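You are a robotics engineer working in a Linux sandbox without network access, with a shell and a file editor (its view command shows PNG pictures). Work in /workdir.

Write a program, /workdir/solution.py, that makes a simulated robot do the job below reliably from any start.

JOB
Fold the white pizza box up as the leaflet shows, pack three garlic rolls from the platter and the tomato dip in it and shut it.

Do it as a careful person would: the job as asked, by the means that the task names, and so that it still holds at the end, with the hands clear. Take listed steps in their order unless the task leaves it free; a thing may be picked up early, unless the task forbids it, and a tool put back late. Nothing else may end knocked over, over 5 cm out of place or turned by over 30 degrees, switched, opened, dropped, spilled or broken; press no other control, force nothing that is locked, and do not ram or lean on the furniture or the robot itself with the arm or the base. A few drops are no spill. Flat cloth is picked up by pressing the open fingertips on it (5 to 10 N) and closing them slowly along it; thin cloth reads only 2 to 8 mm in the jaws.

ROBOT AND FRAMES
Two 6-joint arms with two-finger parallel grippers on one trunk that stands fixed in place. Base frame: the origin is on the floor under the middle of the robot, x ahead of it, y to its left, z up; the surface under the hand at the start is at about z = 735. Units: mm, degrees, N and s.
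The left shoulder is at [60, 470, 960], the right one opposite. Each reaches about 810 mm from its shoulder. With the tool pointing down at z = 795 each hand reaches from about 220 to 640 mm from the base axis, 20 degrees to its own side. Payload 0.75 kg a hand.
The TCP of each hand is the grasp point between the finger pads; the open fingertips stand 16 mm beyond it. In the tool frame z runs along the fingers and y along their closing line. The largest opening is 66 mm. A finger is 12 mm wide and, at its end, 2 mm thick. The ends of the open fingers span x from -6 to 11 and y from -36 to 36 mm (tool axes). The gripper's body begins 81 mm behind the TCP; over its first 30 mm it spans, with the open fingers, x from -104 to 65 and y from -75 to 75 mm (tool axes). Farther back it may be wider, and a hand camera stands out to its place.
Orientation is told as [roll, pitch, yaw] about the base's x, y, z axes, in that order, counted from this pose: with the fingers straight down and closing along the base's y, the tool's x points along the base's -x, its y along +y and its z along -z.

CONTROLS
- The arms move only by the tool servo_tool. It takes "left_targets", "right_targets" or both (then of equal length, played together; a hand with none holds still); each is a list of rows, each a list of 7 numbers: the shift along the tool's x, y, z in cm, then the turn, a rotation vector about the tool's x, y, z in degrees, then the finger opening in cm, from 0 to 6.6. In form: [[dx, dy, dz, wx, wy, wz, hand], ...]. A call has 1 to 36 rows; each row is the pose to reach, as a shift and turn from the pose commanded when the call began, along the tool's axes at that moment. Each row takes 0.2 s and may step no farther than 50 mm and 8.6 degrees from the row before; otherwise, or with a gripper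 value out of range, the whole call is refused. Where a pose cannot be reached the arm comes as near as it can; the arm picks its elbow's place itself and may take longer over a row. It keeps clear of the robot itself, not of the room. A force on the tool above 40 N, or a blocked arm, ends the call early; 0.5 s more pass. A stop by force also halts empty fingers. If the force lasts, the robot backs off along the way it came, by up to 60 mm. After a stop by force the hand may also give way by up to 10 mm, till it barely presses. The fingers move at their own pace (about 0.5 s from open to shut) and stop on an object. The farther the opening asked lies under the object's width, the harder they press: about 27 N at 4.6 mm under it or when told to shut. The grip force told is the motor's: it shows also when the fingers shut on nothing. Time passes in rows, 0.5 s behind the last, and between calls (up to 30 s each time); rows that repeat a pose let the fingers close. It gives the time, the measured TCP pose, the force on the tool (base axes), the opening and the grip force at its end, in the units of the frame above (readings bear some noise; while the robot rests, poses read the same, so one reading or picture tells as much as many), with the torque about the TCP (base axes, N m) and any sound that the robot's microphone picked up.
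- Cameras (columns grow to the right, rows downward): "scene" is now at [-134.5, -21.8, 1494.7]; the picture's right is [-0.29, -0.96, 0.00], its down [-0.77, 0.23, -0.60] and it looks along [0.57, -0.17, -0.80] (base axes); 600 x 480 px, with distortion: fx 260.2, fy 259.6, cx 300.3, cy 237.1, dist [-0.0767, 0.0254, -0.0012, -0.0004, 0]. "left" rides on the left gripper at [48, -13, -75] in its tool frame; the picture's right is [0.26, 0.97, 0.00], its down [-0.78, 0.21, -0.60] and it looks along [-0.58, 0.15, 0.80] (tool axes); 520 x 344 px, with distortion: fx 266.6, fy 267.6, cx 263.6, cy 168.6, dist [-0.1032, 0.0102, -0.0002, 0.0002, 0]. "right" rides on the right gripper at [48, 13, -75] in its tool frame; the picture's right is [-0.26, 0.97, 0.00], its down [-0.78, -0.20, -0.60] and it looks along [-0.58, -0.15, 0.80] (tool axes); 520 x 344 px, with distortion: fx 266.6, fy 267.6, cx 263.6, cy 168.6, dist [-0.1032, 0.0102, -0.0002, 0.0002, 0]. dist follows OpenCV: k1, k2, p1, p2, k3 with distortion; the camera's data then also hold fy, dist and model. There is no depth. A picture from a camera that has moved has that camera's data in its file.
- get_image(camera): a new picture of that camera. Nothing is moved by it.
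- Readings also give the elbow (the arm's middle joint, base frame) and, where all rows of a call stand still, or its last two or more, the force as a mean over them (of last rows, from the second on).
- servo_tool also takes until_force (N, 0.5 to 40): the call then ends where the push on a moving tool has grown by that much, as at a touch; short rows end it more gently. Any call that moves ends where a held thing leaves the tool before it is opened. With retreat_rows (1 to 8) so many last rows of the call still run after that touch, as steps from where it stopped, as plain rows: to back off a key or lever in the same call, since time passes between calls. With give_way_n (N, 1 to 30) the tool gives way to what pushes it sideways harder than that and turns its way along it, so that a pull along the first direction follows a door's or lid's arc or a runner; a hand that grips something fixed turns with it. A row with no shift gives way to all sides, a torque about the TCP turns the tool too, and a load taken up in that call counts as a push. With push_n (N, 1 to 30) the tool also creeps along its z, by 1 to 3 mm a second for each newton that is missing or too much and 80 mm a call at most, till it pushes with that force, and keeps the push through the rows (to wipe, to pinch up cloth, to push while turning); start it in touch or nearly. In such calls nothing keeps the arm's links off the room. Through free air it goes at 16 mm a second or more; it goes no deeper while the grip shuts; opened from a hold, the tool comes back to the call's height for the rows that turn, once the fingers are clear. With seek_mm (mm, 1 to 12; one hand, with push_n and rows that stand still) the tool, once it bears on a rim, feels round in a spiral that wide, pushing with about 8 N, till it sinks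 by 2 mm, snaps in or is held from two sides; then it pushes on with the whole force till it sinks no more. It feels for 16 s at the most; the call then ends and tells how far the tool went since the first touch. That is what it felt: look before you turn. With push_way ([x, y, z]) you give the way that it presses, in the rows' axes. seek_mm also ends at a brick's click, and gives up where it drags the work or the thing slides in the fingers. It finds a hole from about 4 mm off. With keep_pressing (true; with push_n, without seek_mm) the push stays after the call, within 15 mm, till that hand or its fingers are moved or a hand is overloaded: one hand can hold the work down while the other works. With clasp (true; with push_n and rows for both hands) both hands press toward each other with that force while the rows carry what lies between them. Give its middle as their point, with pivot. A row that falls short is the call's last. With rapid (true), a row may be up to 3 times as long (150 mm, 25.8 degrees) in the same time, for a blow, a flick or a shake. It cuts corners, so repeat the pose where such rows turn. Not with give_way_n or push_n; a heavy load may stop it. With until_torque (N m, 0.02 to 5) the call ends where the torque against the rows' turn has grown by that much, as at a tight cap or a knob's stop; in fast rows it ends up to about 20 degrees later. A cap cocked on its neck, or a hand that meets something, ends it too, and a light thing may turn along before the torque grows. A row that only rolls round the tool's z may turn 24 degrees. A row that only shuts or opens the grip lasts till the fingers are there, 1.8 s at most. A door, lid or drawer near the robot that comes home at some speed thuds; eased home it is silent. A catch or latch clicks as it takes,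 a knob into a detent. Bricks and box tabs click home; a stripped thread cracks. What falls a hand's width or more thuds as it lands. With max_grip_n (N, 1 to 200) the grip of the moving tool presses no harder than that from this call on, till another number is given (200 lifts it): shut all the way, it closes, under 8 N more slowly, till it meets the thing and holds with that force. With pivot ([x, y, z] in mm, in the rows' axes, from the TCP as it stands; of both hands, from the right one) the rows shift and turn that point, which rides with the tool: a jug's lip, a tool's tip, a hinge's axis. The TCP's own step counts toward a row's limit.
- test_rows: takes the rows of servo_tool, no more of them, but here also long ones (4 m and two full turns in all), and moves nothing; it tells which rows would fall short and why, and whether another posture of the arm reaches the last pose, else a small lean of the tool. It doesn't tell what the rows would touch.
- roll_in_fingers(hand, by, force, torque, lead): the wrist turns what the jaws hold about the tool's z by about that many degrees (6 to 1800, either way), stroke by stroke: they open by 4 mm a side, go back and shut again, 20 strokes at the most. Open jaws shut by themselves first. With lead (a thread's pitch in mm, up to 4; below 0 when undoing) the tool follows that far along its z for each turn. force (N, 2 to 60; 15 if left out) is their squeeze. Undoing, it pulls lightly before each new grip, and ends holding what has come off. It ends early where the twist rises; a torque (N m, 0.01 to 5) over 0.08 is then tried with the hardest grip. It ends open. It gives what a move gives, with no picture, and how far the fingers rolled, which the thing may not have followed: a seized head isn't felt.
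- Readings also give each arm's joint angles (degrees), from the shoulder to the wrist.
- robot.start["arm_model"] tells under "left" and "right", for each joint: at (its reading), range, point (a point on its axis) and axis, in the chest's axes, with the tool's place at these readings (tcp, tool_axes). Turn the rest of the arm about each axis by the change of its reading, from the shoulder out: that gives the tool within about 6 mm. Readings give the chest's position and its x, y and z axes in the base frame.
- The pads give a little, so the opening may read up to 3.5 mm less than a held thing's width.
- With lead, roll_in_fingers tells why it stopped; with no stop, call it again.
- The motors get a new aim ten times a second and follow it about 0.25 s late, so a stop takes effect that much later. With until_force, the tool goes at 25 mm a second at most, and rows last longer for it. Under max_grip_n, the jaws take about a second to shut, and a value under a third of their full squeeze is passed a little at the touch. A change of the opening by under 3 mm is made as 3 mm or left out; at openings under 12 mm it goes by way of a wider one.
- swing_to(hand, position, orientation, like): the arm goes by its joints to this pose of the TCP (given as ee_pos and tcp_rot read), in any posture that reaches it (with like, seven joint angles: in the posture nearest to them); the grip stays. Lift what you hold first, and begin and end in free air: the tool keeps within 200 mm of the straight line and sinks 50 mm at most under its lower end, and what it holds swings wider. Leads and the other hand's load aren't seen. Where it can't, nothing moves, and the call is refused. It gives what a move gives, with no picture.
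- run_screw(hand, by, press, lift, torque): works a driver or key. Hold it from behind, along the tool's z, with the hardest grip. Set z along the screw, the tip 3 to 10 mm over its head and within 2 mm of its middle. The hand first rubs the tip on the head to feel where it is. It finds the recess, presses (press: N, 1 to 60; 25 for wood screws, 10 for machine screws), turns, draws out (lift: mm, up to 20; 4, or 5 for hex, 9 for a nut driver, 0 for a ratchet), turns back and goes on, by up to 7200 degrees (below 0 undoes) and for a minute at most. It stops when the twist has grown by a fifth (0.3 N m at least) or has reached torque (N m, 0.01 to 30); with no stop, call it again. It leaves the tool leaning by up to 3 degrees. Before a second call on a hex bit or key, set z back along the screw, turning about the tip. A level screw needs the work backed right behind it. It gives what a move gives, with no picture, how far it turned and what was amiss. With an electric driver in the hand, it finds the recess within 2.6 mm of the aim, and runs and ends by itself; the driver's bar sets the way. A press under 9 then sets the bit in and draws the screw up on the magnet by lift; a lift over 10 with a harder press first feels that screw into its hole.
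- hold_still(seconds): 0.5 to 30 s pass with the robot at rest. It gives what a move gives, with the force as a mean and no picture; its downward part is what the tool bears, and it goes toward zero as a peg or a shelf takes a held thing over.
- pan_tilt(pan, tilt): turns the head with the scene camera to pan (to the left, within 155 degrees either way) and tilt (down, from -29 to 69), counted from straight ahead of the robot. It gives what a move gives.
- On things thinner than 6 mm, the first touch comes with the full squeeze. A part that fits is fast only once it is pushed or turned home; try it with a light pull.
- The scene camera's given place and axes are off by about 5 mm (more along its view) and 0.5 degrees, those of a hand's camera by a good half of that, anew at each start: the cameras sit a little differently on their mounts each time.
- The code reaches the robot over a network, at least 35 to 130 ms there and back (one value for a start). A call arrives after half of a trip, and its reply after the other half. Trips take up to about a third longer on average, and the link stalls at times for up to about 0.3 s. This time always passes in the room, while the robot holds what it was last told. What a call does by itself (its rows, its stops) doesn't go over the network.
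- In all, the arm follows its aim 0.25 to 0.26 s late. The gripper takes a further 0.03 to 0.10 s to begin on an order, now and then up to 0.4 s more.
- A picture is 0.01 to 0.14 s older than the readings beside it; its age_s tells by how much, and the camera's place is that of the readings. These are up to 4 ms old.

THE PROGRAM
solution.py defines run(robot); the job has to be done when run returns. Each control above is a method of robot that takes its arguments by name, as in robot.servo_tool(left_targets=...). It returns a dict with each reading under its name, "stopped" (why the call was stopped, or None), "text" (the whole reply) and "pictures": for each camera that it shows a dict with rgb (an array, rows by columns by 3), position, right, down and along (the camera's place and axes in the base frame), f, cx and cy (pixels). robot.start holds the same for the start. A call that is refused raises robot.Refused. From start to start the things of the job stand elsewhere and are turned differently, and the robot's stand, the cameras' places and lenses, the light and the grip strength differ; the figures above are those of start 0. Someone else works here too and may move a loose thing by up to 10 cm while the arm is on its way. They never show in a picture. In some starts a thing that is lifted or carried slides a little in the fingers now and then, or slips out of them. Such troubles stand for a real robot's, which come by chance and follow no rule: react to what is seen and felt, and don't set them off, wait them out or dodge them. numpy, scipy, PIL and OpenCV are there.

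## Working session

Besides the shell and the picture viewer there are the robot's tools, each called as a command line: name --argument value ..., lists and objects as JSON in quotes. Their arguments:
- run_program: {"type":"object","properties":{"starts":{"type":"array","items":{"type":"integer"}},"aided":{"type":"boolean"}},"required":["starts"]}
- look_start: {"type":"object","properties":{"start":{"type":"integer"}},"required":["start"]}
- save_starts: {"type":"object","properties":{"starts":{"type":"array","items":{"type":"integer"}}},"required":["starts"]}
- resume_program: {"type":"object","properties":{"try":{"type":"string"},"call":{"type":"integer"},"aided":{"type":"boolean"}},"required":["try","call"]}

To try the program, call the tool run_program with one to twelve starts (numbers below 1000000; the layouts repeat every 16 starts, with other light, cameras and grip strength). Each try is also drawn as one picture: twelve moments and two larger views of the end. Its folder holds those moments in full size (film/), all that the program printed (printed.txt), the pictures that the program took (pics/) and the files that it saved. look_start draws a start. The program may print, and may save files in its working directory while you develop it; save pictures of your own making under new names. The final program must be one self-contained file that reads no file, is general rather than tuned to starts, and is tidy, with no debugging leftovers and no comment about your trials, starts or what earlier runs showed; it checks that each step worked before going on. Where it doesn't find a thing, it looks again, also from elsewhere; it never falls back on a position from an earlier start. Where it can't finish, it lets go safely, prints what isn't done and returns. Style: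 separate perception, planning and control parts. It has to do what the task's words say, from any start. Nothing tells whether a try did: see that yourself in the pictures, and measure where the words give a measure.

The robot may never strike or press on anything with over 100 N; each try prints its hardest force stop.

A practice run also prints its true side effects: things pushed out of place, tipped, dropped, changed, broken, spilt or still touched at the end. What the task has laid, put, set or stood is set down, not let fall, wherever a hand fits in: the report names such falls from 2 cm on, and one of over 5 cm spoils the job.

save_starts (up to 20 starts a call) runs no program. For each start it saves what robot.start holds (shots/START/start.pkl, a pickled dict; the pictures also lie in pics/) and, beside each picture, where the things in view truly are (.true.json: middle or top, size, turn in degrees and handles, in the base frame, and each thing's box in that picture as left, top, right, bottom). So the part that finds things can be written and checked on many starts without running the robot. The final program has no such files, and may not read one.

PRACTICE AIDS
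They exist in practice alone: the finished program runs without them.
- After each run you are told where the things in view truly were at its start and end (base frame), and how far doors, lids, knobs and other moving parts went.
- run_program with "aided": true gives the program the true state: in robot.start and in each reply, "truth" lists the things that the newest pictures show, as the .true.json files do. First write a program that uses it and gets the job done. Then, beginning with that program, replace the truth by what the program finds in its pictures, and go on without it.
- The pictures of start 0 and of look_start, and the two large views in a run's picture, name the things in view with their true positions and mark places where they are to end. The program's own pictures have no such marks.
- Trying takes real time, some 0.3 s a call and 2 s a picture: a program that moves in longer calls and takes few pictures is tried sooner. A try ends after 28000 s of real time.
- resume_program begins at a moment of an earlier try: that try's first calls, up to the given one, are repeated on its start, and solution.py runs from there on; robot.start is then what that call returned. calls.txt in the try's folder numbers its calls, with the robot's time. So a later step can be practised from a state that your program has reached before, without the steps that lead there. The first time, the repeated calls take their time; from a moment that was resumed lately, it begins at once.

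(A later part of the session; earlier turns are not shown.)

```bash
cd /workdir && cat src/h_job.py | sed -n 400,742p
```

```text
        self.settle(arm, entry[0], 1.5, 2)
        for pose in entry[1:] + over:
            if not self.move(arm, [pose], step=6, swing=4) or np.linalg.norm(arm.force) > 22:
                break
            self.note("scoop")
        self.insist(arm, back, step=14)
        self.rise(arm, 50)
        self.tracker.expect(self.box.but({"front": 50, "top": 47, "inner": self.box.angles["inner"] + 4}), 2, 1)

    def roll_inner_wall(self):
        arm, path = self.left, roll_path(self.box)
        self.move(arm, [path[0].but(UP * 50), path[0].but(UP * 12)])
        self.settle(arm, path[0], 2.0, 2)
        for pose in path[1:]:
            if not self.move(arm, [pose], step=8, swing=4, max_grip_n=200) and self.motion.blocked:
                return False
            self.note("roll")
        return True

    def pinch_home(self):
        """Pinch the foot of the double wall shut. Then grip so lightly that the inner wall can slide, and draw its
        tabs down into their slots. Gives whether the wall was shut."""
        arm, box = self.left, self.box
        for height in (0, -3, -5):
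            for thickness, opening in ((26, 26), (21, 19), (16, 10), (11, 0), (10, 0)):
                went = self.move(arm, [astride_front(box, thickness, opening, height)], step=12, hold=3, max_grip_n=200)
                self.note("shut")
                if not went and self.motion.blocked:
                    return False
            if arm.reading.opening < 11:
                break
        self.move(arm, [arm.goal.but(opening=0)], hold=4, max_grip_n=4)
        if arm.grip > 9:
            for opening in (16, 0):
                self.move(arm, [arm.goal.but(opening=opening)], hold=7, max_grip_n=4)
        for force in (5, 10, 14, 18):
            self.move(arm, [arm.goal.but(opening=0, force=-UP * force)], hold=4, max_grip_n=4)
            self.note("sink")
        return 5 < arm.reading.opening < 20

    def fold_front(self):
        creases, home = {"front": 18, "top": 15, "inner": 10}, {"front": 90, "top": 91, "inner": 89}
        arm, heard = self.left, self.motion.clicks
        self.hold_floor()
        for _ in range(7):
            if self.box.angles["top"] < 25:
                self.scoop_front()
                self.locate(100, creases, -20, -20, {"top": 2}, reach=0)
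                continue
            if self.box.angles["front"] < 80:
                astride = self.roll_inner_wall()
            else:
                astride = self.move(arm, [astride_front(self.box, 26, 30, height) for height in (110, 65)], hold=1)
            shut = astride and self.pinch_home()
            self.insist(arm, [arm.goal.but(opening=min(arm.reading.opening + 21, WIDE), force=(0, 0, 0))], hold=2, max_grip_n=200)
            self.rise(arm, 110, WIDE)
            if shut:
                self.press_down(arm, on_front_wall(self.box), 28)
                self.rise(arm, 70, WIDE)
            if self.motion.clicks >= heard + 2:
                break
            self.tracker.expect(self.box.but({"front": 52, "top": 52, "inner": 58}), 2, 1)
            self.locate(80, {name: 6 for name in creases}, -20, -25, home, reach=0)
            if self.box.angles["front"] < 80:
                self.rise(self.right, 90)
                self.hold_floor()
        else:
            raise Failed("the tabs of the inner wall did not click in")
        self.rise(self.right, 110)
        self.park(self.right)
        self.tracker.expect(self.box.but({**home, **{name: 90 for name in PANELS if "side" in name or "front ear" in name}}), 3, 1)

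    def raise_back(self):
        """Lift the lid by its flap, get under it, and push it up till the back wall stands; it sinks back part way."""
        arm = self.right
        for _ in range(3):
            self.press_down(self.left, on_front_wall(self.box), 22)
            if self.box.angles["back"] < 11:
                self.lift_lid()
            box, away = self.box, -self.box.axes[:, 1]

            def under(back, lid, lean, gap, force=0.0):
                return behind_lid(box, back, lid, 141, lean, gap, force, WIDE)

            first = under(12, 0, 52, 14)
            self.move(arm, [first.but(away * 50 + UP * 110), first.but(away * 50 + UP * 10), first])
            self.note("under", arm=arm)
            self.move(arm, [under(*row, 1.5) for row in ((20, 4, 52, 10), (35, 8, 53, 6), (50, 9, 55, 2), (62, 10, 58, 0),
                                                        (75, 10, 61, 0), (88, 11, 64, 0), (90, 17, 64, 0))], step=14, hold=8)
            self.note("up", arm=arm)
            down = [under(*row) for row in ((75, 10, 61, 0), (60, 9, 58, 0), (45, 5, 55, 6), (34, 0, 52, 14))]
            self.insist(arm, [*down, down[-1].but(away * 80 + UP * 20)], step=22)
            self.rise(self.left, 90, WIDE)
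            self.tracker.expect(box.but({"back": 37, "flap": box.angles["flap"] - 7}), 4, 2)
            self.park(arm)
            self.locate(-90, {"back": 14, "flap": 8}, -40, -5)
            if self.box.angles["back"] > 24:
                return
        raise Failed("the back wall would not rise")

    def lift_lid(self):
        arm = self.right
        self.move(arm, [astride_flap(self.box, 0, 46, height) for height in (120, 50)], hold=1)
        self.tracker.look("right")
        self.note("over flap", arm=arm)
        box = self.box
        self.settle(arm, astride_flap(box, 0, 46, 38), 2.0, 1)
        self.move(arm, [astride_flap(box, 0, opening) for opening in (46, 20, 0)], step=14, hold=3, max_grip_n=12)
        self.note("pinch", arm=arm)
        if self.move(arm, [astride_flap(box, raised, 0) for raised in np.linspace(0, 60, 16)], hold=3, carrying=True):
            self.note("lifted", arm=arm)
            self.move(arm, [astride_flap(box, raised, 0) for raised in np.linspace(54, 19, 8)], carrying=True)
        held = arm.goal
        self.insist(arm, [held.but(opening=30), held.but(opening=46), held.but(-held.axes[:, 2] * 50, 46)], max_grip_n=200)
        self.note("let", arm=arm)

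    def lower_lid(self):
        """Push the lid over till its wings are in, and leave it to the left hand."""
        left, right, box = self.left, self.right, self.box
        ahead = box.axes[:, 1]
        self.press_down(left, on_front_wall(box), 22)
        approach, over, low = lowering_path(box)
        self.move(right, approach, max_grip_n=200)
        self.note("behind", arm=right)
        self.move(right, over, step=12, hold=1)
        self.note("over", arm=right)
        held = left.goal.but(force=(0, 0, 0))
        self.insist(left, [held.but(force=-UP * 8), held, held.but(ahead * 40 + UP * 12), held.but(ahead * 90 + UP * 60, WIDE)], step=20)
        self.move(right, [low], step=8, hold=1)
        self.note("low", arm=right)
        flap = box.angles["flap"]
        above = astride_flap_crease(box, 29, flap, gap=6)
        self.move(left, [above.but(UP * 70 + ahead * 30), above.but(UP * 30)])
        self.settle(left, above.but(UP * 20), 1.5, 1)
        self.move(left, [above, astride_flap_crease(box, 24, flap, gap=4)], step=8, hold=1)
        self.note("astride")

    def tuck_flap(self):
        """With the right hand as a stop behind the box, fold the flap in behind the front wall and press the lid flush."""
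        left, right, box = self.left, self.right, self.box
        ahead, stop = box.axes[:, 1], behind_back_wall(box)
        off_lid = right.goal.but(UP * 12 - ahead * 10, force=(0, 0, 0))
        self.move(right, [off_lid, stop.but(UP * 35 - ahead * 20), stop.but(-ahead * 12)], step=14)
        self.settle(right, stop, 1.0, 1)
        self.note("stop", arm=right)
        self.move(left, [astride_flap_crease(box, 24, flap, push=max(flap - 50, 0) / 20)
                         for flap in np.linspace(box.angles["flap"], 113, 13)[1:]], step=6, swing=4, hold=1, max_grip_n=200)
        self.note("flap")
        for ajar in (18, 12):
            self.move(left, [astride_flap_crease(box, ajar, 113, push=3)], step=6, hold=1)
            self.note("tuck")
        rear = left.goal.tip(-1)
        self.move(left, [Pose.at_tip(rear, leaning(box, lean), opening, -1, -UP * 2)
                         for lean, opening in ((16, 54), (6, 58))], step=6, swing=4)
        self.note("open")
        self.move(left, [on_shut_lid(box, 16, 2), on_shut_lid(box, 8, 3)], step=6, swing=4, until_force=14)
        self.note("press")
        if not self.motion.stopped:
            self.move(left, [on_shut_lid(box, 0, 8)], step=4, hold=10)
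        self.note("press")
        self.rise(left, 100, WIDE)
        self.insist(right, [stop.but(UP * 20 - ahead * 30), stop.but(UP * 130 - ahead * 90)], step=20)
        self.park(right)

    def shut(self):
        for _ in range(3):
            self.lower_lid()
            self.tuck_flap()
            self.tracker.expect(self.box.but({"back": 89, "lid": 91, "flap": 89}), 4, 2)
            self.locate(0, {"lid": 5, "back": 3}, -40, -10, {"lid": 58, "flap": 55})
            if self.box.angles["back"] + self.box.angles["lid"] > 174:
                return
        raise Failed("the lid would not stay shut")


class Packer(Folder):
    """The packing."""

    def inventory(self):
        """From above the box: the food in it, in its frame, and the food elsewhere within reach."""
        arm = self.right
        self.insist(arm, [over_slot(self.box, (20, 0, 150), 14, 150, WIDE)], hold=1, swing=8, max_grip_n=200)
        if not self.tracker.look("right", reach=18):
            self.park(arm)
            self.carry(PACK_BENCH)
            self.park(self.left)
        self.note("over box", arm=arm)
        view, box = self.tracker.view("scene"), self.box
        inside = {food: [box.local(place) for place in find_food(view, food, box.world((0, 0, 0)), 66, CARD)] for food in (ROLL, DIP)}
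        return inside, {food: self.loose(view, food, vec(500, -250), 330) for food in (ROLL, DIP, UPTURNED)}

    def loose(self, view, food, centre, reach):
        """The food of a kind that a view shows outside the box and within the right arm's reach."""
        def outside(place):
            x, y, _ = self.box.local(place)
            return (abs(x) > 95 or not -150 < y < 95) and 200 < np.linalg.norm((place - SHOULDER["right"])[:2]) < 760 and place[0] > 215
        return [place for place in find_food(view, food, centre, reach) if outside(place)]

    def sweep(self, food):
        """Search the table with the right hand's camera."""
        for x, y in ((420, -250), (600, -250), (580, -430), (380, -430), (560, -60)):
            point = vec(x, y, TABLE)
            way = point - SHOULDER["right"]
            self.insist(self.right, [watching(point, np.degrees(np.arctan2(way[1], way[0])), 230, -10)], hold=1, swing=8)
            found = self.loose(self.tracker.view("right"), food, point, 180)
            if found:
                return found
        return []

    def pick(self, food, place):
        """Close in on a piece of food, picture by picture, and take it gently. Gives where it stood, or None."""
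        arm = self.right
        self.move(arm, [over_food(place, 170, WIDE)], swing=8)
        height = 110
        for _ in range(5):
            self.move(arm, [over_food(place, height, WIDE)], hold=1)
            view = self.tracker.view("right")
            found = self.loose(view, food, place, 130)
            if not found:
                if height == 110:
                    return None
                height = 110
                continue
            nearest = min(found, key=lambda other: np.linalg.norm(other - place))
            ground = ground_under(view, nearest)
            pixel = view.project(nearest + UP * food.height)
            nearest = view.at_height(pixel, TABLE + ground + food.height)[0] - UP * food.height
            moved, place = np.linalg.norm(nearest - place), nearest
            self.note("food %s moved %.0f" % (place.round(), moved), arm=arm)
            if height < 110 and moved < 14:
                break
            height = 45 if moved < 40 else 110
        else:
            return None
        self.settle(arm, over_food(place, 30, WIDE), 1.5, 2)
        self.move(arm, [over_food(place, 0, WIDE)], step=10, hold=1)
        self.move(arm, [over_food(place, 0, 0)], hold=6, max_grip_n=6 if food is UPTURNED else 3)
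        self.note("grip", arm=arm)
        if 30 < arm.reading.opening < 54 and self.move(arm, [over_food(place, 72, 0)], step=18, carrying=True):
            return place
        self.insist(arm, [arm.goal.but(opening=WIDE)], hold=2)
        return None

    def turn_over(self, place):
        """Pass the upturned dip from the right hand to the left, which so gets it upright. Gives whether it has it."""
        left, right, lid = self.left, self.right, MEETING
        held = handing_over(place)
        if not self.move(right, [right.goal.but(UP * 110), held], swing=6, hold=1, carrying=True):
            return False
        self.note("held out", arm=right)
        for gap in (90, 50):
            self.move(left, [taking_over(lid, gap, WIDE)], hold=1)
            lid = find_lid(self.tracker.view("left"), EY)
            self.note("lid %s" % lid)
            if lid is None or np.linalg.norm(lid - MEETING) > 40:
                break
        else:
            self.settle(left, taking_over(lid, 32, WIDE), 1.5, 2)
            self.move(left, [taking_over(lid, 0, WIDE)], step=8, hold=1)
            self.move(left, [taking_over(lid, 0, 0)], hold=6, max_grip_n=6)
            self.note("taken")
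            if 30 < left.reading.opening < 54:
                self.insist(right, [held.but(opening=WIDE)] * 4 + [held.but(-EY * 90, WIDE), PARKED["right"]], step=20)
                return True
        self.insist(left, [left.goal.but(opening=WIDE)] * 4 + [left.goal.but(EY * 90, WIDE), PARKED["left"]], step=20)
        return False

    def put(self, arm, slot, pitch):
        """Set the food that a hand holds down in the box. Gives whether it stayed in the hand till there."""
        down = self.move(arm, [over_slot(self.box, slot, pitch, 76, 0)], step=22, hold=1, carrying=True) and arm.reading.opening > 25
        if down:
            seen = self.tracker.look(arm.name, reach=18) or self.tracker.look("scene", reach=18) or self.tracker.find()
            self.note("over slot", arm=arm)
            box = self.box
            if seen:
                self.settle(arm, over_slot(box, slot, pitch, 60, 0), 1.5, 2)
            down = self.move(arm, [over_slot(box, slot, pitch, -1, 0)], step=8, hold=1, carrying=True) and arm.reading.opening > 25
            self.note("down", arm=arm)
        released = arm.goal.but(UP, max(arm.reading.opening, 40) + 8)
        self.insist(arm, [released] * 3 + [released.but(UP * 60), released.but(UP * 100, WIDE)], step=15)
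        self.tracker.expect(None, 4, 2)
        return down

    def pack(self):
        """Pack piece by piece till all is seen in the box. A dip that has slipped may lie upside down, or on its side."""
        self.park(self.left)
        missed, on_its_side = [], False
        for _ in range(12):
            inside, outside = self.inventory()
            self.note("inside %s outside %s" % ([np.round(p[:2]).tolist() for f in inside for p in inside[f]], [len(outside[f]) for f in outside]))
            lacking = 3 - len(inside[ROLL])
            if lacking <= 0 and (inside[DIP] or on_its_side):
                self.park(self.right)
                return
            for food in (ROLL,) if lacking > 0 else (DIP, UPTURNED):
                untried = [place for place in outside[food] if all(np.linalg.norm(place - other) > 20 for other in missed)]
                places = untried or self.sweep(food)
                if places:
                    break
            else:
                raise Failed(f"no further {food.name} was found")
            guess = max(places[:max(lacking, 1)], key=lambda place: place[0])
            place = self.pick(food, guess)
            x, y, heading = free_slot(inside[ROLL] + inside[DIP])
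            if place is None:
                missed.append(guess)
                self.rise(self.right, 90)
            elif food is UPTURNED and self.turn_over(place):
                self.put(self.left, (x, y, heading - 180), 22)
                self.park(self.left)
            else:
                pitch = pitch_for(place)
                on_its_side = self.put(self.right, (x, y, heading), max(pitch - 16, min(pitch + 8, 12))) and food is UPTURNED
        raise Failed("the food could not all be packed")


# ----------------------------------------------------------------------------------------------
# The job
# ----------------------------------------------------------------------------------------------

def steps_of(worker, start):
    return [("find the blank", lambda: worker.survey(start)),
            ("slide it within reach", lambda: worker.slide(TRAY_BENCH)),
            ("fold the sides up", worker.fold_sides),
            ("fold the ears in", worker.fold_ears),
            ("fold the front wall and lock the inner wall", worker.fold_front),
            ("crease the wings and the flap", lambda: (worker.carry(LID_BENCH), worker.fold_wings_and_flap())),
            ("raise the back wall and the lid", lambda: (worker.carry(SHUT_BENCH), worker.raise_back())),
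            ("pack the rolls and the dip", lambda: (worker.carry(PACK_BENCH), worker.pack())),
            ("shut the lid", lambda: (worker.carry(SHUT_BENCH), worker.shut()))]


def run(robot):
    worker = Packer(robot, robot.start)
    steps = steps_of(worker, robot.start)
    for index, (_, step) in enumerate(steps):
        try:
            step()
        except (Failed, robot.Refused) as problem:
            worker.let_go()
            print(f"Stopped: {problem}. Not done: {'; '.join(name for name, _ in steps[index:])}.")
            return
    print("The box is folded, packed and shut.")
```

```bash
cd /workdir && cat src/f_plan.py
```

```text
# ----------------------------------------------------------------------------------------------
# Planning: where the box is worked on, and the hands' poses about it
# ----------------------------------------------------------------------------------------------

SHOULDER = {"left": vec(60, 470, 960), "right": vec(60, -470, 960)}
PARKED = {"left": Pose.at_tip(vec(320, 380, TABLE + 200), tool(-25), WIDE),
          "right": Pose.at_tip(vec(320, -300, TABLE + 220), tool(30), WIDE)}

# For each stage, the place and yaw of the box at which the arms reach all that they must.
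TRAY_BENCH = (410.0, 185.0, 6.0)
LID_BENCH = (393.0, 315.0, 0.0)
SHUT_BENCH = (385.0, 200.0, 0.0)
PACK_BENCH = (420.0, -20.0, -90.0)

# Places for the food on the floor of the box, with the heading at which the fingers fit in beside it.
SLOTS = ((31, -28, 165), (-31, 28, 152), (-31, -28, 225), (31, 28, 225))
GRASP_HEIGHT = 6.0
MEETING = vec(430, -40, TABLE + 230)

# The inner wall only rolls over between side walls that stand within two degrees of this. One that leans
# further out lifts its ear into the way; on one that leans in, the wall's top comes to lie.
SQUARE = 88.8


def set_after(angle):
    """The angle that a crease keeps after it has been bent this far."""
    return max(0.0, 0.63 * (angle - 18))


def is_at(box, bench, within=12.0):
    return np.hypot(box.x - bench[0], box.y - bench[1]) < within and abs(box.yaw - bench[2]) < within / 3


def is_square(box, side, within=1.9):
    return abs(box.angles[side] - SQUARE) < within


def between(start, goal, count):
    """Places of the box on its way to `goal`."""
    return [Box(*(vec(start.x, start.y, start.yaw) * (1 - t) + vec(goal.x, goal.y, goal.yaw) * t), start.angles)
            for t in np.linspace(0, 1, count + 1)[1:]]


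def box_under(spots, tips):
    """The place of the flat blank, two spots of which lie under these fingertips."""
    def bearing(pair):
        return np.degrees(np.arctan2(*(pair[0] - pair[1])[1::-1]))
    yaw = bearing(tips) - bearing(spots)
    return Box(*(tips[0] - turn(UP * yaw) @ spots[0])[:2], yaw)


def watching(point, heading, height=150.0, pitch=-15.0):
    """A pose from which the hand camera has `point` in the middle of its picture."""
    axes = tool(heading, pitch)
    along = axes @ vec(-0.62, 0, 0.79)
    camera = point + along * (height + 90) / along[2]
    return Pose(camera - axes @ vec(48, 0, -75), axes, WIDE)


def leaning(box, angle):
    """Tool axes that close along the box's Y, with the hand's top leaning toward its front by `angle`."""
    return turn(-box.axes[:, 0] * angle) @ tool(box.yaw)


def panel_point(box, name, x, y, face=0.0):
    """Where a point of the flat blank has got to; `face` is +1 on the inner side of the card, -1 on the outer."""
    rotation, shift = box.frames()[name]
    return rotation @ vec(x, y, CARD / 2 * (1 + face)) + shift


def inward(box, name):
    """The direction in which a panel folds."""
    return box.frames()[name][0][:, 2]


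def spanning(box, rear, front, force=(0, 0, 0)):
    """The left hand with one fingertip at each of two points that lie one behind the other."""
    across = box.local(front) - box.local(rear)
    lean = np.degrees(np.arctan2(-across[2], across[1]))
    return Pose.at_tip(rear, leaning(box, lean), min(np.linalg.norm(across), WIDE), -1, force)


def on_floor(box, height=0.0):
    """The left hand with its fingertips on the floor of the flat blank."""
    return Pose.at_tip(box.world((0, 30, CARD + height)), tool(box.yaw / 2 - 40, 8), 40)


def on_lid(box, height=0.0, y=-215.0):
    """The right hand with its fingertips on the flat lid."""
    return Pose.at_tip(box.world((0, y, CARD + 3 + height)), tool(62 + box.yaw / 3, 36), 40)


def from_behind(box, y):
    """The shut right hand on the middle line of the blank, leaning back out of the left hand's way."""
    return Pose.at_tip(box.world((0, y, CARD + 1)), turn(-box.axes[:, 1] * 5) @ leaning(box, -36), 0)


def between_ears(box, back=0.0):
    """That hand on the floor of the tray, or `back` from it along its fingers. These widen to one side, so their
    tips stand off the middle when they pass midway between the back ears."""
    pose = from_behind(box, -44)
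    return pose.but(box.axes[:, 0] * 7 - pose.axes[:, 2] * back)


def on_front_wall(box):
    """The shut left hand on top of the front wall, leaning out of the lid's way."""
    return Pose.at_tip(box.world((0, 68, 56.5)), leaning(box, 62), 0)


def astride_side(box, opening, height=0.0):
    """The left hand with the near side wall between its fingers."""
    return Pose.at_tip(box.world((-81.5, 10, 24 + height)), tool(box.yaw + 90), opening)


def astride_rim(box, name, angle, opening, height=0.0):
    """The left hand with the top edge of a side wall, which stands at that angle, between its fingers."""
    x = PANELS[name].hinge[0]
    return Pose.at_tip(panel_point(box.but({name: angle}), name, x + np.sign(x) * 43, 0) + UP * height, tool(box.yaw - 90), opening)


class Crease:
    """A crease whose parent lies flat on the table, and the poses of the left hand as it works on it. The inner
    fingertip stands on the parent, `inset` short of the crease; the hand leans inward about it."""

    def __init__(self, box, name):
        panel = PANELS[name]
        self.length = 52.0 if name == "inner" else panel.length
        self.out, self.axis = box.axes @ panel.out, box.axes @ panel.axis
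        self.point = box.world(panel.hinge + UP * CARD / 2 - EY * (7 if "wing" in name else 0))
        self.upright = tool(box.yaw - (90 if panel.out[0] else 0))
        self.inner = -int(np.sign(self.upright[:, 1] @ self.out))

    def pose(self, inset, lean, opening, height=0.0, force=(0, 0, 0)):
        return Pose.at_tip(self.point - self.out * inset + UP * height, turn(self.axis * lean) @ self.upright, opening, self.inner, force)

    def upright_at(self, inset, lean):
        """The opening at which the fingers have closed the panel to just past upright."""
        return float(vec(inset - self.length / 8, self.length) @ cos_sin(lean)) - 5

    def stand_at(self, tip, inset):
        """Go on from where the inner fingertip has come down."""
        self.point = tip + self.out * inset


def outside_of(box, name, angle, force=0.0, gap=0.0):
    """The left hand with its outer finger against the outside of a side wall or a wing."""
    panel = PANELS[name]
    side, y = np.sign(panel.hinge[0]), 30.0 if "side" in name else -205.0
    lean = turn(box.axes[:, 1] * side * np.interp(angle, (40, 75, 115), (21, 15, 0)))
    out, bent, edge = box.axes[:, 0] * side, box.but({name: angle}), panel.hinge[0] + side * panel.length
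    if angle < 75:
        tip, way = panel_point(bent, name, edge, y, -1) - 9 * lean @ UP, unit(inward(bent, name) - out)
    else:
        tip, way = panel_point(bent, name, edge - side * 9, y, -1), inward(bent, name)
    return Pose.at_tip(tip + out * gap, lean @ tool(box.yaw - 90, 15), np.interp(angle, (100, 140), (WIDE, 30)), side, way * force)


def astride_ear(box, name, angle, opening, height=0.0, stand=85.0, lead=0.0):
    """The left hand with an ear between its fingers. It holds the side at the angle `stand`, and leans within
    the ear's plane as far as its reach asks for."""
    panel = PANELS[name]
    side, end = np.sign(panel.hinge[:2])
    point = panel_point(box.but({name: angle, panel.parent: stand}), name, side * 113, end * 125)
    homeward = (SHOULDER["left"] - point) * (1, 1, 0)
    up = UP + unit(homeward) * np.clip((np.linalg.norm(homeward) - 500) / 216, 0, 0.45)
    y = inward(box.but({name: angle + lead, panel.parent: 85.0}), name) * -end
    z = -unit(up - y * (up @ y))
    return Pose.at_tip(point - z * height, np.c_[np.cross(y, z), y, z], opening)


def scoop_path(box):
    """One finger of the open left hand slides under the inner wall, raises the front wall with it, and breaks
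    the crease along its top. Gives the poses in, up and over, and back."""
    def under(front, top, bend, along, lean, push):
        bent = box.but({"front": front, "top": top, "inner": box.angles["inner"] + bend})
        return Pose.at_tip(panel_point(bent, "inner", 0, 141 + along, -1), leaning(box, lean), WIDE, 1, inward(bent, "inner") * push)

    entry = [Pose.at_tip(box.world((0, y, 4.5)), leaning(box, 52), WIDE, 1) for y in (206, 184)]
    up = [under(*row, 3) for row in ((3, 4, 8, 38, 52), (14, 8, 12, 34, 52), (28, 8, 12, 28, 52), (44, 8, 10, 24, 52),
                                     (60, 7, 9, 23, 48), (76, 7, 9, 23, 44), (90, 7, 9, 23, 40))]
    over = [under(90, *row, 6) for row in ((22, 18, 23, 38), (42, 18, 24, 36), (62, 16, 26, 34), (82, 16, 28, 32), (88, 22, 30, 30))]
    back = [over[2], over[0], up[-2], up[-3].but(box.axes[:, 1] * 25 + UP * 25)]
    return entry, up + over, [pose.but(force=(0, 0, 0)) for pose in back]


def roll_path(box):
    """The rear finger of the left hand carries the inner wall over and down into the tray; from where the front
    wall stands, the other finger backs it. Where the inner wall hangs over already, that finger raises the front wall."""
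    def bent(front, hem):
        top = min(hem - box.angles["inner"] - 6, 94)
        return box.but({"front": front, "top": top, "inner": hem - top})

    def carrying(state, along, gap=0.0):
        way = inward(state, "inner")
        return Pose.at_tip(panel_point(state, "inner", 0, 141 + along, -1) - way * gap, leaning(box, 38), 58, -1, way * (0 if gap else 3))

    def raising(front, gap=0.0):
        point = panel_point(box.but({"front": front}), "front", 0, 117, -1) + box.axes[:, 1] * gap
        return Pose.at_tip(point, leaning(box, np.interp(front, (50, 90), (52, 32))), WIDE, 1)

    start, hem = box.angles["front"], box.angles["top"] + box.angles["inner"]
    if hem < 85:
        path = [carrying(box, 38, gap) for gap in (18, 3)]
        path += [carrying(bent(front, max(least, hem + 10)), 39) for front, least in ((58, 76), (68, 84)) if front > start]
    else:
        path = [raising(start, 32), *map(raising, np.linspace(start, 90, 4))]
    for front, least, backing, along in ((80, 92, 40, 40), (87, 100, 38, 41), (90, 110, 34, 42), (90, 120, 28, 43),
                                         (90, 131, 21, 44), (90, 142, 15, 45), (90, 150, 10, 47), (90, 156, 7, 49)):
        if least > hem + 15 or least > 150:
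            state = bent(front, least)
            path.append(spanning(box, panel_point(state, "inner", 0, 141 + along, -1),
                                 panel_point(state, "front", 0, 81.3 + backing, -1), -UP * 2))
    return path


def astride_front(box, thickness, opening, height=0.0):
    """The left hand with the foot of the double front wall between its fingers."""
    return Pose.at_tip(box.world((0, 82.8 - thickness / 2, 9 + height)), leaning(box, 0), opening)


def astride_flap(box, raised, opening, height=0.0):
    """The right hand with the flap between its fingers, as it lifts the lid by that angle."""
    axes = leaning(box, raised / 2.6 - min(90 - box.angles["flap"], 32))
    crease = panel_point(box.but({"back": raised * 0.82, "lid": raised * 0.2}), "flap", 0, -287.8)
    return Pose.at_tip(crease - axes[:, 2] * (15 + height), axes, opening)


def behind_lid(box, back, lid, along, lean, gap=0.0, force=0.0, opening=0.0):
    """The right hand with its lower fingertip on the outside of the lid, `along` from the lid's crease."""
    bent = box.but({"back": back, "lid": lid})
    way = inward(bent, "lid")
    return Pose.at_tip(panel_point(bent, "lid", 0, -134.5 - along, -1) - way * gap, leaning(box, -lean), opening, -1, way * force)


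def lowering_path(box):
    """The right hand pushes the lid from where it stands up and over, till the wings have entered the tray."""
    start = box.angles["back"] + box.angles["lid"]

    def pushing(raised, gap, force):
        lid = max(np.interp(raised, (37, 98, 114, 144), (0, 12, 24, 54)), box.angles["lid"] if start > 60 else 0, raised - 90)
        along = np.interp(raised, (37, 98, 144, 152), (128, 100, 74, 58))
        return behind_lid(box, raised - lid, lid, along, np.interp(raised, (47, 98, 152), (55, 58, 55)), gap, force)

    first = pushing(min(start, 144), 22, 0)
    stages = np.arange(144, start + 4, -12)[::-1]
    return ([first.but(UP * 40 - box.axes[:, 1] * 60), first],
            [pushing(raised, max(0, 16 - 0.8 * (raised - start)), 2) for raised in stages] + [pushing(144, 0, 2)], pushing(152, 0, 3))


def behind_back_wall(box):
    """The shut right hand as a stop behind the back wall."""
    return Pose.at_tip(box.world((0, -83.5, 42)), leaning(box, -55), 0)


def astride_flap_crease(box, ajar, flap, gap=0.0, push=0.0):
    """The left hand with one fingertip on the lid, which stands `ajar`, and the other on the flap."""
    bent = box.but({"back": 89, "lid": 91 - ajar, "flap": flap})
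    way = inward(bent, "flap")
    return spanning(box, panel_point(bent, "lid", 0, -250, -1), panel_point(bent, "flap", 0, -319.8, -1) - way * gap, way * push - UP * 1.5)


def on_shut_lid(box, height=0.0, force=0.0):
    """The left hand with one fingertip on the lid and one over the front wall, which stops it where the lid lies flush."""
    return Pose.at_tip(box.world((0, 54, 56 + height)), leaning(box, 0), 51, 0, -UP * force)


def pitch_for(place):
    """How far the right hand must be pitched to reach a place on the table."""
    distance = np.linalg.norm((place - SHOULDER["right"])[:2])
    return float(np.interp(distance, (250, 330, 600, 690, 740), (-4, 10, 12, 34, 48)))


def over_food(place, height, opening):
    """The right hand over a piece of food that stands at `place`, on a line along which its camera keeps it in sight."""
    way, pitch = place - SHOULDER["right"], pitch_for(place)
    heading = np.degrees(np.arctan2(way[1], way[0]))
    back = -tool(heading, max(pitch - 4, 0))[:, 2]
    return Pose.at_tip(place + UP * GRASP_HEIGHT + back / back[2] * height, tool(heading, pitch), opening)


def handing_over(place):
    """The right hand holds the upturned dip, which it took at `place`, out to the left hand, lid first."""
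    swung = turn(EX * 90)
    return Pose.at_tip(MEETING + swung @ UP * GRASP_HEIGHT, swung @ tool(0, pitch_for(place)), 0)


def taking_over(lid, gap, opening):
    """The left hand with that dip between its fingers, which close across those of the right hand."""
    axes = turn(-EX * 90) @ tool(-90, 8)
    return Pose.at_tip(lid + EY * (GRASP_HEIGHT - DIP.height) + (EY + axes[:, 0] / 4) * gap, axes, opening)


def over_slot(box, slot, pitch, height, opening):
    """A hand with a piece of food over its place in the box."""
    x, y, heading = slot
    return Pose.at_tip(box.world((x, y, CARD + GRASP_HEIGHT + height)), tool(box.yaw + heading, pitch), opening)


def free_slot(packed):
    """The first slot that is clear of the food in the box, or else the one with most room."""
    def room(slot):
        return min([42.0] + [np.hypot(slot[0] - place[0], slot[1] - place[1]) for place in packed])
    return max(SLOTS, key=room)
```

```bash
cd /workdir && cat src/g_arm.py src/a_geom.py src/b_model.py
```

```text
# ----------------------------------------------------------------------------------------------
# Control: the soft arms
# ----------------------------------------------------------------------------------------------

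JOINTS = [0, 1, 3, 4, 5, 6]
COMPLIANCE = vec(0.5, 0.2, 0.35, 0.8, 0.7, 3.0)      # degrees that each joint gives to a newton metre
SAG = vec(0.0, 1.85, 1.8, 3.5, 3.5, 0.0)             # degrees that it sinks for a metre of lever
LAG = vec(0.27, 0.68, 0.5, 0.22, 0.26, 0.3)          # degrees that friction keeps it behind its aim


class Chain:
    """The kinematics of one arm."""

    def __init__(self, model, chest):
        self.zero, self.range = np.array(model["at"])[JOINTS], np.array(model["range"])[JOINTS]
        self.points = np.array(model["point"])[JOINTS] + chest
        self.axes = np.array([unit(axis) for axis in np.array(model["axis"])[JOINTS]])
        self.tcp = np.array(model["tcp"]) + chest
        self.tool = Rotation.from_matrix(np.array(model["tool_axes"]).T).as_matrix()
        self.shoulder = self.points[1]

    def forward(self, joints):
        """The tool's place and axes, and a point on each joint's axis with that axis."""
        rotation, shift, points, axes = np.eye(3), np.zeros(3), [], []
        for point, axis, angle in zip(self.points, self.axes, joints - self.zero):
            points.append(rotation @ point + shift)
            axes.append(rotation @ axis)
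            step = turn(axis * angle)
            shift, rotation = shift + rotation @ (point - step @ point), rotation @ step
        return rotation @ self.tcp + shift, rotation @ self.tool, np.array(points), np.array(axes)

    def jacobian(self, joints):
        place, axes, points, directions = self.forward(joints)
        return place, axes, np.r_[np.cross(directions, place - points).T, directions.T]

    def inverse(self, place, axes, joints, margin=0.0):
        """The joint angles near `joints` for a pose, and by how much they miss it. Out of reach, the tool leans."""
        weights = vec(1, 1, 1, 40, 40, 40)
        low, high = self.range[:, 0] + margin * vec(1, 1, 4, 1, 1, 1), self.range[:, 1] - margin
        for _ in range(50):
            now, now_axes, jacobian = self.jacobian(joints)
            miss = np.r_[place - now, np.radians(turn_of(axes @ now_axes.T))] * weights
            jacobian = jacobian * weights[:, None]
            for _ in range(2):
                change = np.linalg.solve(jacobian.T @ jacobian + 20 * np.eye(6), jacobian.T @ miss)
                jacobian = jacobian * ~((joints <= low) & (change < 0) | (joints >= high) & (change > 0))
            change *= min(1.0, 0.25 / max(np.abs(change).max(), 1e-9))
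            before, joints = joints, np.clip(joints + np.degrees(change), low, high)
            if np.abs(joints - before).max() < 0.003:
                break
        return joints, np.linalg.norm(miss)

    def give(self, joints, force, torque=(0, 0, 0)):
        """How far the joints stand from their aim under their own weight and a load on the tool."""
        _, _, jacobian = self.jacobian(joints)
        return SAG * (jacobian[:3].T @ -UP) / 1000 + COMPLIANCE * (jacobian.T @ np.r_[np.asarray(force) / 1000, torque])


class Arm:
    """One arm: its readings, how far its hand truly lies from them, and the aim that it was last given."""

    def __init__(self, name, start):
        self.name = name
        self.chain = Chain(start["arm_model"][name], np.array(start["chest position"]))
        self.offsets, self.shift = np.zeros(6), np.zeros(3)
        self.lag = np.zeros(6)
        self.read(start)
        self.recover_aim(self.reading.opening, False)

    def read(self, reply):
        self.reading = Pose(reply[self.name + "_ee_pos"], tool_axes(reply[self.name + "_tcp_rot"]), reply[self.name + "_gripper_width"])
        self.joints = self.chain.inverse(self.reading.place, self.reading.axes, np.array(reply[self.name + "_joint angles"])[JOINTS])[0]
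        self.force, self.torque = np.array(reply[self.name + "_force"]), np.array(reply[self.name + "_wrist_torque"])
        self.grip = reply[self.name + "_grip_force"]

    @property
    def pose(self):
        """Where the hand truly is."""
        return self.pose_at(self.joints, self.reading.opening)

    def pose_at(self, joints, opening, force=(0, 0, 0)):
        place, axes, _, _ = self.chain.forward(joints + self.offsets)
        return Pose(place + self.shift, axes, opening, force)

    def joints_for(self, pose, near=None):
        joints, miss = self.chain.inverse(pose.place - self.shift, pose.axes, (self.joints if near is None else near) + self.offsets, 3.0)
        return joints - self.offsets, miss

    def calibrate(self, offsets, shift):
        joints = self.joints_for(self.goal)[0]
        self.offsets, self.shift = offsets.copy(), shift.copy()
        self.goal = self.pose_at(joints, self.goal.opening, self.goal.force)

    def aims(self, path):
        """The poses to command so that the soft arm passes through `path`."""
        joints, aims = self.joints_for(self.goal)[0], []
        for pose in path:
            before, joints = joints, self.joints_for(pose, joints)[0]
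            if pose.force[2] > -8:
                self.lag = np.clip(self.lag + 5 * (joints - before), -LAG, LAG)
            place, axes, _, _ = self.chain.forward(joints - self.chain.give(joints, -pose.force) + self.lag + self.trim)
            aims.append(Pose(place, axes, pose.opening))
        return aims

    def rows(self, aims):
        start = self.aim
        return [[*map(float, start.axes.T @ (aim.place - start.place) / 10), *map(float, turn_of(start.axes.T @ aim.axes)),
                 float(np.clip(aim.opening, 0, WIDE)) / 10] for aim in aims]

    def recover_aim(self, opening, let_go):
        """After a call that ended off its last row: reckon the aim from the readings."""
        joints = self.joints if let_go else self.joints - self.chain.give(self.joints, self.force, self.torque) + self.lag
        self.trim = np.zeros(6)
        self.aim = Pose(*self.chain.forward(joints)[:2], opening)
        self.goal = self.pose.but(opening=opening)

    def miss(self):
        """How far the fingertips stand from their goal."""
        return self.goal.tip() - self.pose.tip()

    def anchor(self):
        """In free air: go on from where the hand has got to, and take what it has missed into the coming aims."""
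        due = self.joints - self.chain.give(self.joints, np.zeros(3)) + self.lag
        reckoned = Pose(*self.chain.forward(due)[:2], self.aim.opening)
        if reckoned.steps_to(self.aim, 28, 5) > 1:
            self.aim = reckoned
        self.trim = np.clip(self.chain.inverse(self.aim.place, self.aim.axes, self.joints)[0] - due, -2.5, 2.5)
        self.goal = self.pose.but(opening=self.goal.opening)


class Motion:
    """Plays paths of true poses on the robot."""

    def __init__(self, robot, start):
        self.robot = robot
        self.arms = {name: Arm(name, start) for name in HANDS}
        self.stopped, self.clicks = None, 0

    @property
    def blocked(self):
        """Whether the last move ended on something hard."""
        return "force" in (self.stopped or "")

    def take(self, reply):
        for arm in self.arms.values():
            arm.read(reply)
        self.stopped = reply["stopped"]
        self.clicks += "".join(re.findall("heard: (.*)", reply["text"])).count("click")

    def play(self, step=30.0, swing=6.5, hold=0, left=None, right=None, carrying=False, **options):
        """Move one hand or both through their poses. Gives whether they got through."""
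        paths = {}
        for name, poses in (("left", left), ("right", right)):
            if poses:
                paths[name] = []
                for a, b in zip([self.arms[name].goal, *poses], poses):
                    count = a.steps_to(b, step, swing)
                    paths[name] += [a.towards(b, (i + 1) / count) for i in range(count)]
                paths[name] += [poses[-1]] * hold
        while paths:
            plans = {name: self.eased(self.arms[name], path) for name, path in paths.items()}
            length = min(max(map(len, plans.values())), 36)
            parts = {name: (plan + plan[-1:] * length)[:length] for name, plan in plans.items()}
            reply = self.robot.servo_tool(**{name + "_targets": self.arms[name].rows([aim for _, aim in part])
                                             for name, part in parts.items()}, **options)
            self.take(reply)
            stop = self.stopped or ""
            for name, part in parts.items():
                self.arms[name].goal, self.arms[name].aim = part[-1]
            if stop or "out of reach" in reply["text"]:
                self.recover(parts, "measured one" in stop)
                if carrying or "left the tool" not in stop:
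                    self.stopped = stop or "out of reach"
                    return False
                length = min(int(re.search(r"row (\d+)", stop + " row 36").group(1)), length)
                plans = {name: plan + plan[-1:] * (length + 1 - len(plan)) for name, plan in plans.items()}
            paths = {name: [pose for pose, _ in plan[length:]] for name, plan in plans.items() if plan[length:]}
        return True

    def recover(self, moved, let_go):
        """After a stop. If the robot has dropped its aims, a hand that was at rest gets its own again."""
        resting = [(arm, arm.goal) for name, arm in self.arms.items() if name not in moved and let_go]
        for _ in range(4):
            for name, arm in self.arms.items():
                if name in moved or let_go:
                    arm.recover_aim(arm.aim.opening, let_go)
            if not resting:
                return
            arm, goal = resting[0]
            plan = self.eased(arm, [goal])
            self.take(self.robot.servo_tool(**{arm.name + "_targets": arm.rows([aim for _, aim in plan])}))
            arm.goal, arm.aim = plan[-1]
            if "measured one" not in (self.stopped or ""):
                return
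        for arm in self.arms.values():
            arm.recover_aim(arm.aim.opening, True)

    @staticmethod
    def eased(arm, path):
        """Pairs of pose and aim, with further rows wherever the aims lie too far apart."""
        plan, last = [], arm.aim
        for pose, aim in zip(path, arm.aims(path)):
            count = last.steps_to(aim, 48, 8.3)
            plan += [(pose, last.towards(aim, (i + 1) / count)) for i in range(count)]
            last = aim
        return plan

    def move(self, arm, poses, **options):
        return self.play(**{arm.name: poses}, **options)

    def insist(self, arm, poses, **options):
        """As `move`, for a way out of touch: after a stop, go on to the last pose."""
        return any(self.move(arm, part, **options) for part in (poses, poses[-1:], poses[-1:]))

    def settle(self, arm, pose, within=1.5, tries=3):
        """Go to a pose in free air, and correct till the fingertips stand there."""
        for _ in range(tries):
            arm.anchor()
            if np.linalg.norm(pose.tip() - arm.pose.tip()) < within:
                break
            if not self.move(arm, [pose], step=15):
                return False
        return True
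"""Folds a pizza box from its flat blank, packs three garlic rolls and a dip in it, and shuts it.

Perception fits a model of the blank to the cameras' pictures, and learns the arms' errors as it does so. Planning turns
that model into poses for the hands. Control plays them on the soft arms, and checks each step before the next.
"""
import re

import cv2
import numpy as np
from scipy.linalg import block_diag
from scipy.spatial.transform import Rotation

# ----------------------------------------------------------------------------------------------
# Geometry (mm and degrees throughout)
# ----------------------------------------------------------------------------------------------

TABLE = 735.0
EX, EY, UP = np.eye(3)
HANDS = ("left", "right")
TOOL_DOWN = np.diag([-1.0, 1.0, -1.0])
WIDE = 66.0
TIP = np.array([3.5, 0, 15.7])


def vec(*values):
    return np.array(values, float)


def unit(v):
    return np.asarray(v, float) / np.linalg.norm(v)


def cos_sin(angle):
    return np.cos(np.radians(angle)), np.sin(np.radians(angle))


def cross_matrix(v):
    return np.cross(np.eye(3), v)


def turn(rotation_vector):
    """Rotation matrix of a rotation vector."""
    return cv2.Rodrigues(np.radians(np.asarray(rotation_vector, float)))[0]


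def turn_of(matrix):
    """Rotation vector of a rotation matrix."""
    return np.degrees(Rotation.from_matrix(matrix).as_rotvec())


def tool_axes(roll_pitch_yaw):
    return Rotation.from_euler("xyz", roll_pitch_yaw, degrees=True).as_matrix() @ TOOL_DOWN


def tool(heading, pitch=0.0):
    """Tool axes with the hand camera looking toward `heading` and the fingers pitched that way."""
    return turn(UP * heading) @ turn(-EY * pitch) @ TOOL_DOWN


def wrap(angle):
    return (angle + 180.0) % 360.0 - 180.0


class Pose:
    """A pose of the tool, with the finger opening and the force that it is to exert there."""

    def __init__(self, place, axes, opening, force=(0, 0, 0)):
        self.place, self.axes = np.array(place, float), np.array(axes, float)
        self.opening, self.force = float(opening), np.array(force, float)

    @staticmethod
    def at_tip(tip, axes, opening, finger=0, force=(0, 0, 0)):
        """The pose that has a fingertip (-1 or +1 along the tool's y; 0 for their middle) at `tip`."""
        return Pose(tip - axes @ (TIP + EY * finger * opening / 2), axes, opening, force)

    def tip(self, finger=0):
        return self.place + self.axes @ (TIP + EY * finger * self.opening / 2)

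    def but(self, shift=(0, 0, 0), opening=None, force=None):
        return Pose(self.place + shift, self.axes, self.opening if opening is None else opening,
                    self.force if force is None else force)

    def towards(self, other, share):
        return Pose(self.place + share * (other.place - self.place),
                    self.axes @ turn(share * turn_of(self.axes.T @ other.axes)),
                    self.opening + share * (other.opening - self.opening), self.force + share * (other.force - self.force))

    def steps_to(self, other, step, swing):
        distance, angle = np.linalg.norm(other.place - self.place), np.linalg.norm(turn_of(self.axes.T @ other.axes))
        return max(1, int(np.ceil(max(distance / step, angle / swing) - 1e-6)))


# ----------------------------------------------------------------------------------------------
# The box. Its frame lies on the table under the middle of the floor panel, with Y toward the
# front wall and the lid at -Y. Outlines are those of the flat blank.
# ----------------------------------------------------------------------------------------------

CARD = 3.0


class Panel:
    """A panel of the blank: it hangs on `parent` at the crease through `hinge` and runs along `out`."""

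    def __init__(self, parent, hinge, out, outline):
        self.parent = parent
        self.hinge = vec(*hinge, CARD / 2)
        self.out = vec(*out, 0)
        self.axis = np.cross(self.out, UP)
        self.outline = np.array(outline, float)
        if cv2.contourArea(self.outline.astype(np.float32), oriented=True) < 0:
            self.outline = self.outline[::-1]
        self.length = ((self.outline - self.hinge[:2]) @ self.out[:2]).max()


def mirrored(half):
    return list(half) + [(-x, y) for x, y in reversed(half)]


def make_panels():
    panels = {
        "floor": Panel(None, (0, 0), (1, 0), mirrored([(81.5, -81.5), (81.5, 81.3)])),
        "front": Panel("floor", (0, 81.3), (0, 1), mirrored([(82.6, 81.3), (82.6, 134.1)])),
        "top": Panel("front", (0, 134.1), (0, 1), mirrored([(78.5, 134.1), (78.5, 141)])),
        "inner": Panel("top", (0, 141), (0, 1), mirrored([(78.5, 141), (77, 193), (62, 193), (60, 196), (29, 196), (27, 193)])),
        "back": Panel("floor", (0, -81.5), (0, -1), mirrored([(81.3, -81.5), (81.3, -134.5)])),
        "lid": Panel("back", (0, -134.5), (0, -1), mirrored([(77, -134.5), (77, -287.8)])),
        "flap": Panel("lid", (0, -287.8), (0, -1), mirrored([(72.5, -287.8), (60.5, -331.5)])),
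    }
    for s, side in ((1, "far"), (-1, "near")):
        panels[side + " side"] = Panel("floor", (s * 81.5, 0), (s, 0),
                                       [(s * 81.5, -78.3), (s * 135, -78.3), (s * 135, 78.3), (s * 81.5, 78.3)])
        for e, end in ((1, "front"), (-1, "back")):
            ear = [(84.3, 78.3), (132.7, 78.3), (132.7, 120.5), (123, 137.2), (84.3, 137.2)]
            panels[f"{side} {end} ear"] = Panel(side + " side", (s * 108, e * 78.3), (0, e), [(s * x, e * y) for x, y in ear])
        wing = [(77, -138), (94.5, -148), (110, -166.5), (121.5, -188.5), (121.5, -262.5), (77, -281)]
        panels[side + " wing"] = Panel("lid", (s * 77, -210), (s, 0), [(s * x, y) for x, y in wing])
    return panels


PANELS = make_panels()
SIDES = ("near side", "far side")


class Box:
    """Where the box lies and how far each crease is folded."""

    def __init__(self, x, y, yaw, angles=None):
        self.x, self.y, self.yaw = float(x), float(y), float(yaw)
        self.angles = {name: 0.0 for name in PANELS} if angles is None else dict(angles)

    def copy(self):
        return Box(self.x, self.y, self.yaw, self.angles)

    def but(self, angles):
        return Box(self.x, self.y, self.yaw, {**self.angles, **angles})

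    @property
    def axes(self):
        return turn(UP * self.yaw)

    def world(self, point):
        return np.asarray(point, float) @ self.axes.T + vec(self.x, self.y, TABLE)

    def local(self, point):
        return (np.asarray(point, float) - vec(self.x, self.y, TABLE)) @ self.axes

    def frames(self):
        """For each panel the rotation and shift that take its flat points to the base frame."""
        frames = {}
        for name, panel in PANELS.items():
            if panel.parent is None:
                frames[name] = self.axes, vec(self.x, self.y, TABLE)
            else:
                rotation, shift = frames[panel.parent]
                fold = turn(panel.axis * self.angles[name])
                frames[name] = rotation @ fold, rotation @ (panel.hinge - fold @ panel.hinge) + shift
        return frames


def slack_creases(box):
    """The creases that stand bent and free, and so may have crept a little, with that spread."""
    locked = box.angles["front"] > 80
    free = [name for name, angle in box.angles.items() if abs(angle) > 6 and not
            (locked and ("side" in name or "front" in name or name in ("top", "inner")))]
    return {name: 1.5 for name in free + ["lid"] * ("back" in free)}


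def resting_range(name):
    """The angles between which a crease can come to rest."""
    return -60 if name.endswith(" ear") else -2, 97 if "side" in name or "ear" in name.split() else 106
```

```bash
cd /workdir && ls shots | tr '\n' ' '; echo; ls runs | tr '\n' ' '; echo; ls runs/059_start111 | head; ls runs/059_start111/pics | tail -30 | tr '\n' ' '; cat shots/111/pics/*scene.true.json 2>/dev/null | head -c 2500; ls shots/111 shots/111/pics; ls tmp dev
```

```text
0 1 10 105 108 109 11 110 111 113 12 121 13 14 15 2 3 4 49 5 57 6 7 8 9 97 
002_start0 003_start0 004_start0 005_start0 006_start3 007_start3 008_start3 009_start3 010_start3 011_start3 012_start3 013_start3 014_start3 015_start3 016_start3 017_start3 018_start10 019_start4 020_start4 021_start12 021_start4 022_start12 022_start4 023_start2 024_start2 024_start5 025_start5 026_start5 027_start13 027_start4 028_start4 029_start4 030_start4 031_start4 032_start4 033_start4 034_start4 035_start4 036_start4 037_start4 038_start4 039_start4 040_start4 041_start4 042_start1 042_start10 042_start4 042_start6 043_start11 043_start13 043_start2 043_start20 043_start3 043_start5 043_start7 043_start8 044_start16 044_start17 044_start18 044_start21 044_start22 044_start24 044_start25 044_start27 044_start28 044_start29 044_start30 044_start31 045_start34 045_start35 045_start36 045_start37 045_start39 045_start41 045_start42 045_start43 045_start44 045_start45 045_start46 045_start47 046_start45 047_start48 047_start49 047_start51 047_start53 047_start54 047_start55 047_start56 047_start57 047_start58 047_start61 047_start63 047_start79 048_start49 049_start49 050_start57 051_start31 052_start100 052_start101 052_start102 052_start103 052_start104 052_start105 052_start106 052_start107 052_start96 052_start97 052_start98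 052_start99 054_start105 054_start97 055_start105 056_start97 057_start97 058_start97 059_start108 059_start109 059_start110 059_start111 059_start113 059_start121 
calls.txt
film
film.png
pics
printed.txt
solution.py
617_right.json 617_right.png 623_right.json 623_right.png 629_right.json 629_right.png 630_scene.json 630_scene.png 632_right.json 632_right.png 634_right.json 634_right.png 636_right.json 636_right.png 639_right.json 639_right.png 642_right.json 642_right.png 643_scene.json 643_scene.png 645_right.json 645_right.png 647_right.json 647_right.png 649_right.json 649_right.png 651_right.json 651_right.png 653_right.json 653_right.png {"time_s": 0.0, "things": [{"name": "white pizza box", "centre": [356.0, 196.0, 736.0], "size": [163.0, 163.0, 3.0], "yaw": -158.0, "tilt": 0, "foot_top_z": [735.0, 738.0], "box": [251, 181, 305, 226]}, {"name": "garlic roll", "centre": [658.0, -260.0, 760.0], "size": [48.0, 47.0, 27.0], "yaw": 1.0, "tilt": 0, "foot_top_z": [747.0, 774.0], "box": [409, 155, 417, 162]}, {"name": "white pizza box inside", "top": [357.0, 194.0, 738.0], "size": [136.0, 126.0], "yaw": -158.0}, {"name": "garlic roll", "centre": [498.0, -263.0, 760.0], "size": [48.0, 47.0, 27.0], "yaw": 81.0, "tilt": 0, "foot_top_z": [747.0, 774.0], "box": [405, 181, 419, 194]}, {"name": "garlic roll", "centre": [578.0, -262.0, 760.0], "size": [48.0, 47.0, 27.0], "yaw": 41.0, "tilt": 0, "foot_top_z": [747.0, 774.0], "box": [405, 165, 419, 177]}, {"name": "tomato dip", "centre": [418.0, -265.0, 760.0], "size": [45.0, 45.0, 26.0], "yaw": 91.0, "tilt": 0, "foot_top_z": [747.0, 773.0], "box": [406, 198, 421, 212]}, {"name": "white pizza box back wall", "centre": [396.0, 95.0, 736.0], "moves": "turns", "axis": [-0.93, -0.37, 0.0], "pivot": [386.0, 120.0, 736.0], "now": -0.0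, "shut_open": [90.0, 0.0], "box": [297, 179, 320, 218]}, {"name": "white pizza box left back ear", "centre": [496.0, 136.0, 736.0], "handles": [[495.0, 111.0, 736.0]], "moves": "turns", "axis": [-0.93, -0.37, 0.0], "pivot": [486.0, 163.0, 736.0], "now": 0.0, "shut_open": [90.0, 0.0], "box": [293, 169, 312, 181]}, {"name": "white pizza box lid", "centre": [435.0, -1.0, 736.0], "moves": "turns", "axis": [-0.93, -0.37, 0.0], "pivot": [406.0, 71.0, 736.0], "now": 0.0, "shut_open": [90.0, 0.0], "box": [311, 174, 363, 215]}, {"name": "white pizza box right back ear", "centre": [296.0, 56.0, 736.0], "handles": [[308.0, 36.0, 736.0]], "moves": "turns", "axis": [-0.93, -0.37, 0.0], "pivot": [284.0, 83.0, 736.0], "now": 0.0, "shut_open": [90.0, 0.0], "box": [304, 216, 324, 231]}, {"name": "white pizza box left side", "centre": [457.0, 236.0, 736.0], "moves": "turns", "axis": [0.37, -0.93, 0.0], "pivot": [432.0, 226.0, 736.0], "now": -0.0, "shut_open": [90.0, 0.0], "box": [252, 170, 296, 187]}, {"name": "white pizza box left lid wing", "centre": [526.0, 33.0, 736.0], "handles": [[546.0, 27.0, 736.0]], "moves": "turns", "axis": [0.37, -0.93, 0.0], "pivot": [506.0, 28.0, 736.0], "now": 0.0, "shut_open": [90.0, 0.0], "box": [312, 166, 349, 179]}, {"name": "white pizza box lid flap", "centre": [471.0, -92.0, 736.0], "handles": [[477.0, -106.0, 73shots/111:
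pics
start.pkl

shots/111/pics:
000_left.json
000_left.png
000_left.true.json
000_right.json
000_right.png
000_right.true.json
000_scene.json
000_scene.png
000_scene.true.json
dev:
all.py
base.py
calls.py
ctl0.py
ctl1.py
dry.py
dry2.py
dryall.py
dryretry.py
e1.py
e2.py
e3.py
e4.py
e5.py
e6.py
e7.py
fit0.py
fitk.py
g1.py
harness.py
kin.py
lg.sh
lib.py
mont.py
offline.py
rect.py
replay.py
resume.py
resume2.py
showfit.py
strip.py
t1.py
t2.py
t3.py
t4.py
t5.py
t6.py
t7.py
vis.py
x1.py
x10.py
x11.py
x12.py
x13.py
x13_ok.py
x14.py
x15.py
x16.py
x17.py
x18.py
x19.py
x2.py
x20.py
x21.py
x22.py
x3.py
x4.py
x5.py
x6.py
x7.py
x8.py
x9.py

tmp:
042.1.jpg
042.6.jpg
a.jpg
b.jpg
d1.py
d2.py
d3.py
d4.py
d5.py
f1.py
fits.pkl
log.txt
m0.png
m1.png
m2.png
m3.png
mosaic.pkl
o1.py
out.pkl
p1.py
p2.py
p3.py
p4.py
p48.py
p51.py
p52.py
p56.py
p58.py
p59.py
r.py
r1.txt
r10.txt
r2.py
r6.txt
regen.py
res105.py
res97.py
s1.py
s2.py
s3.py
s4.py
u1.py
u2.py
u3.py
```

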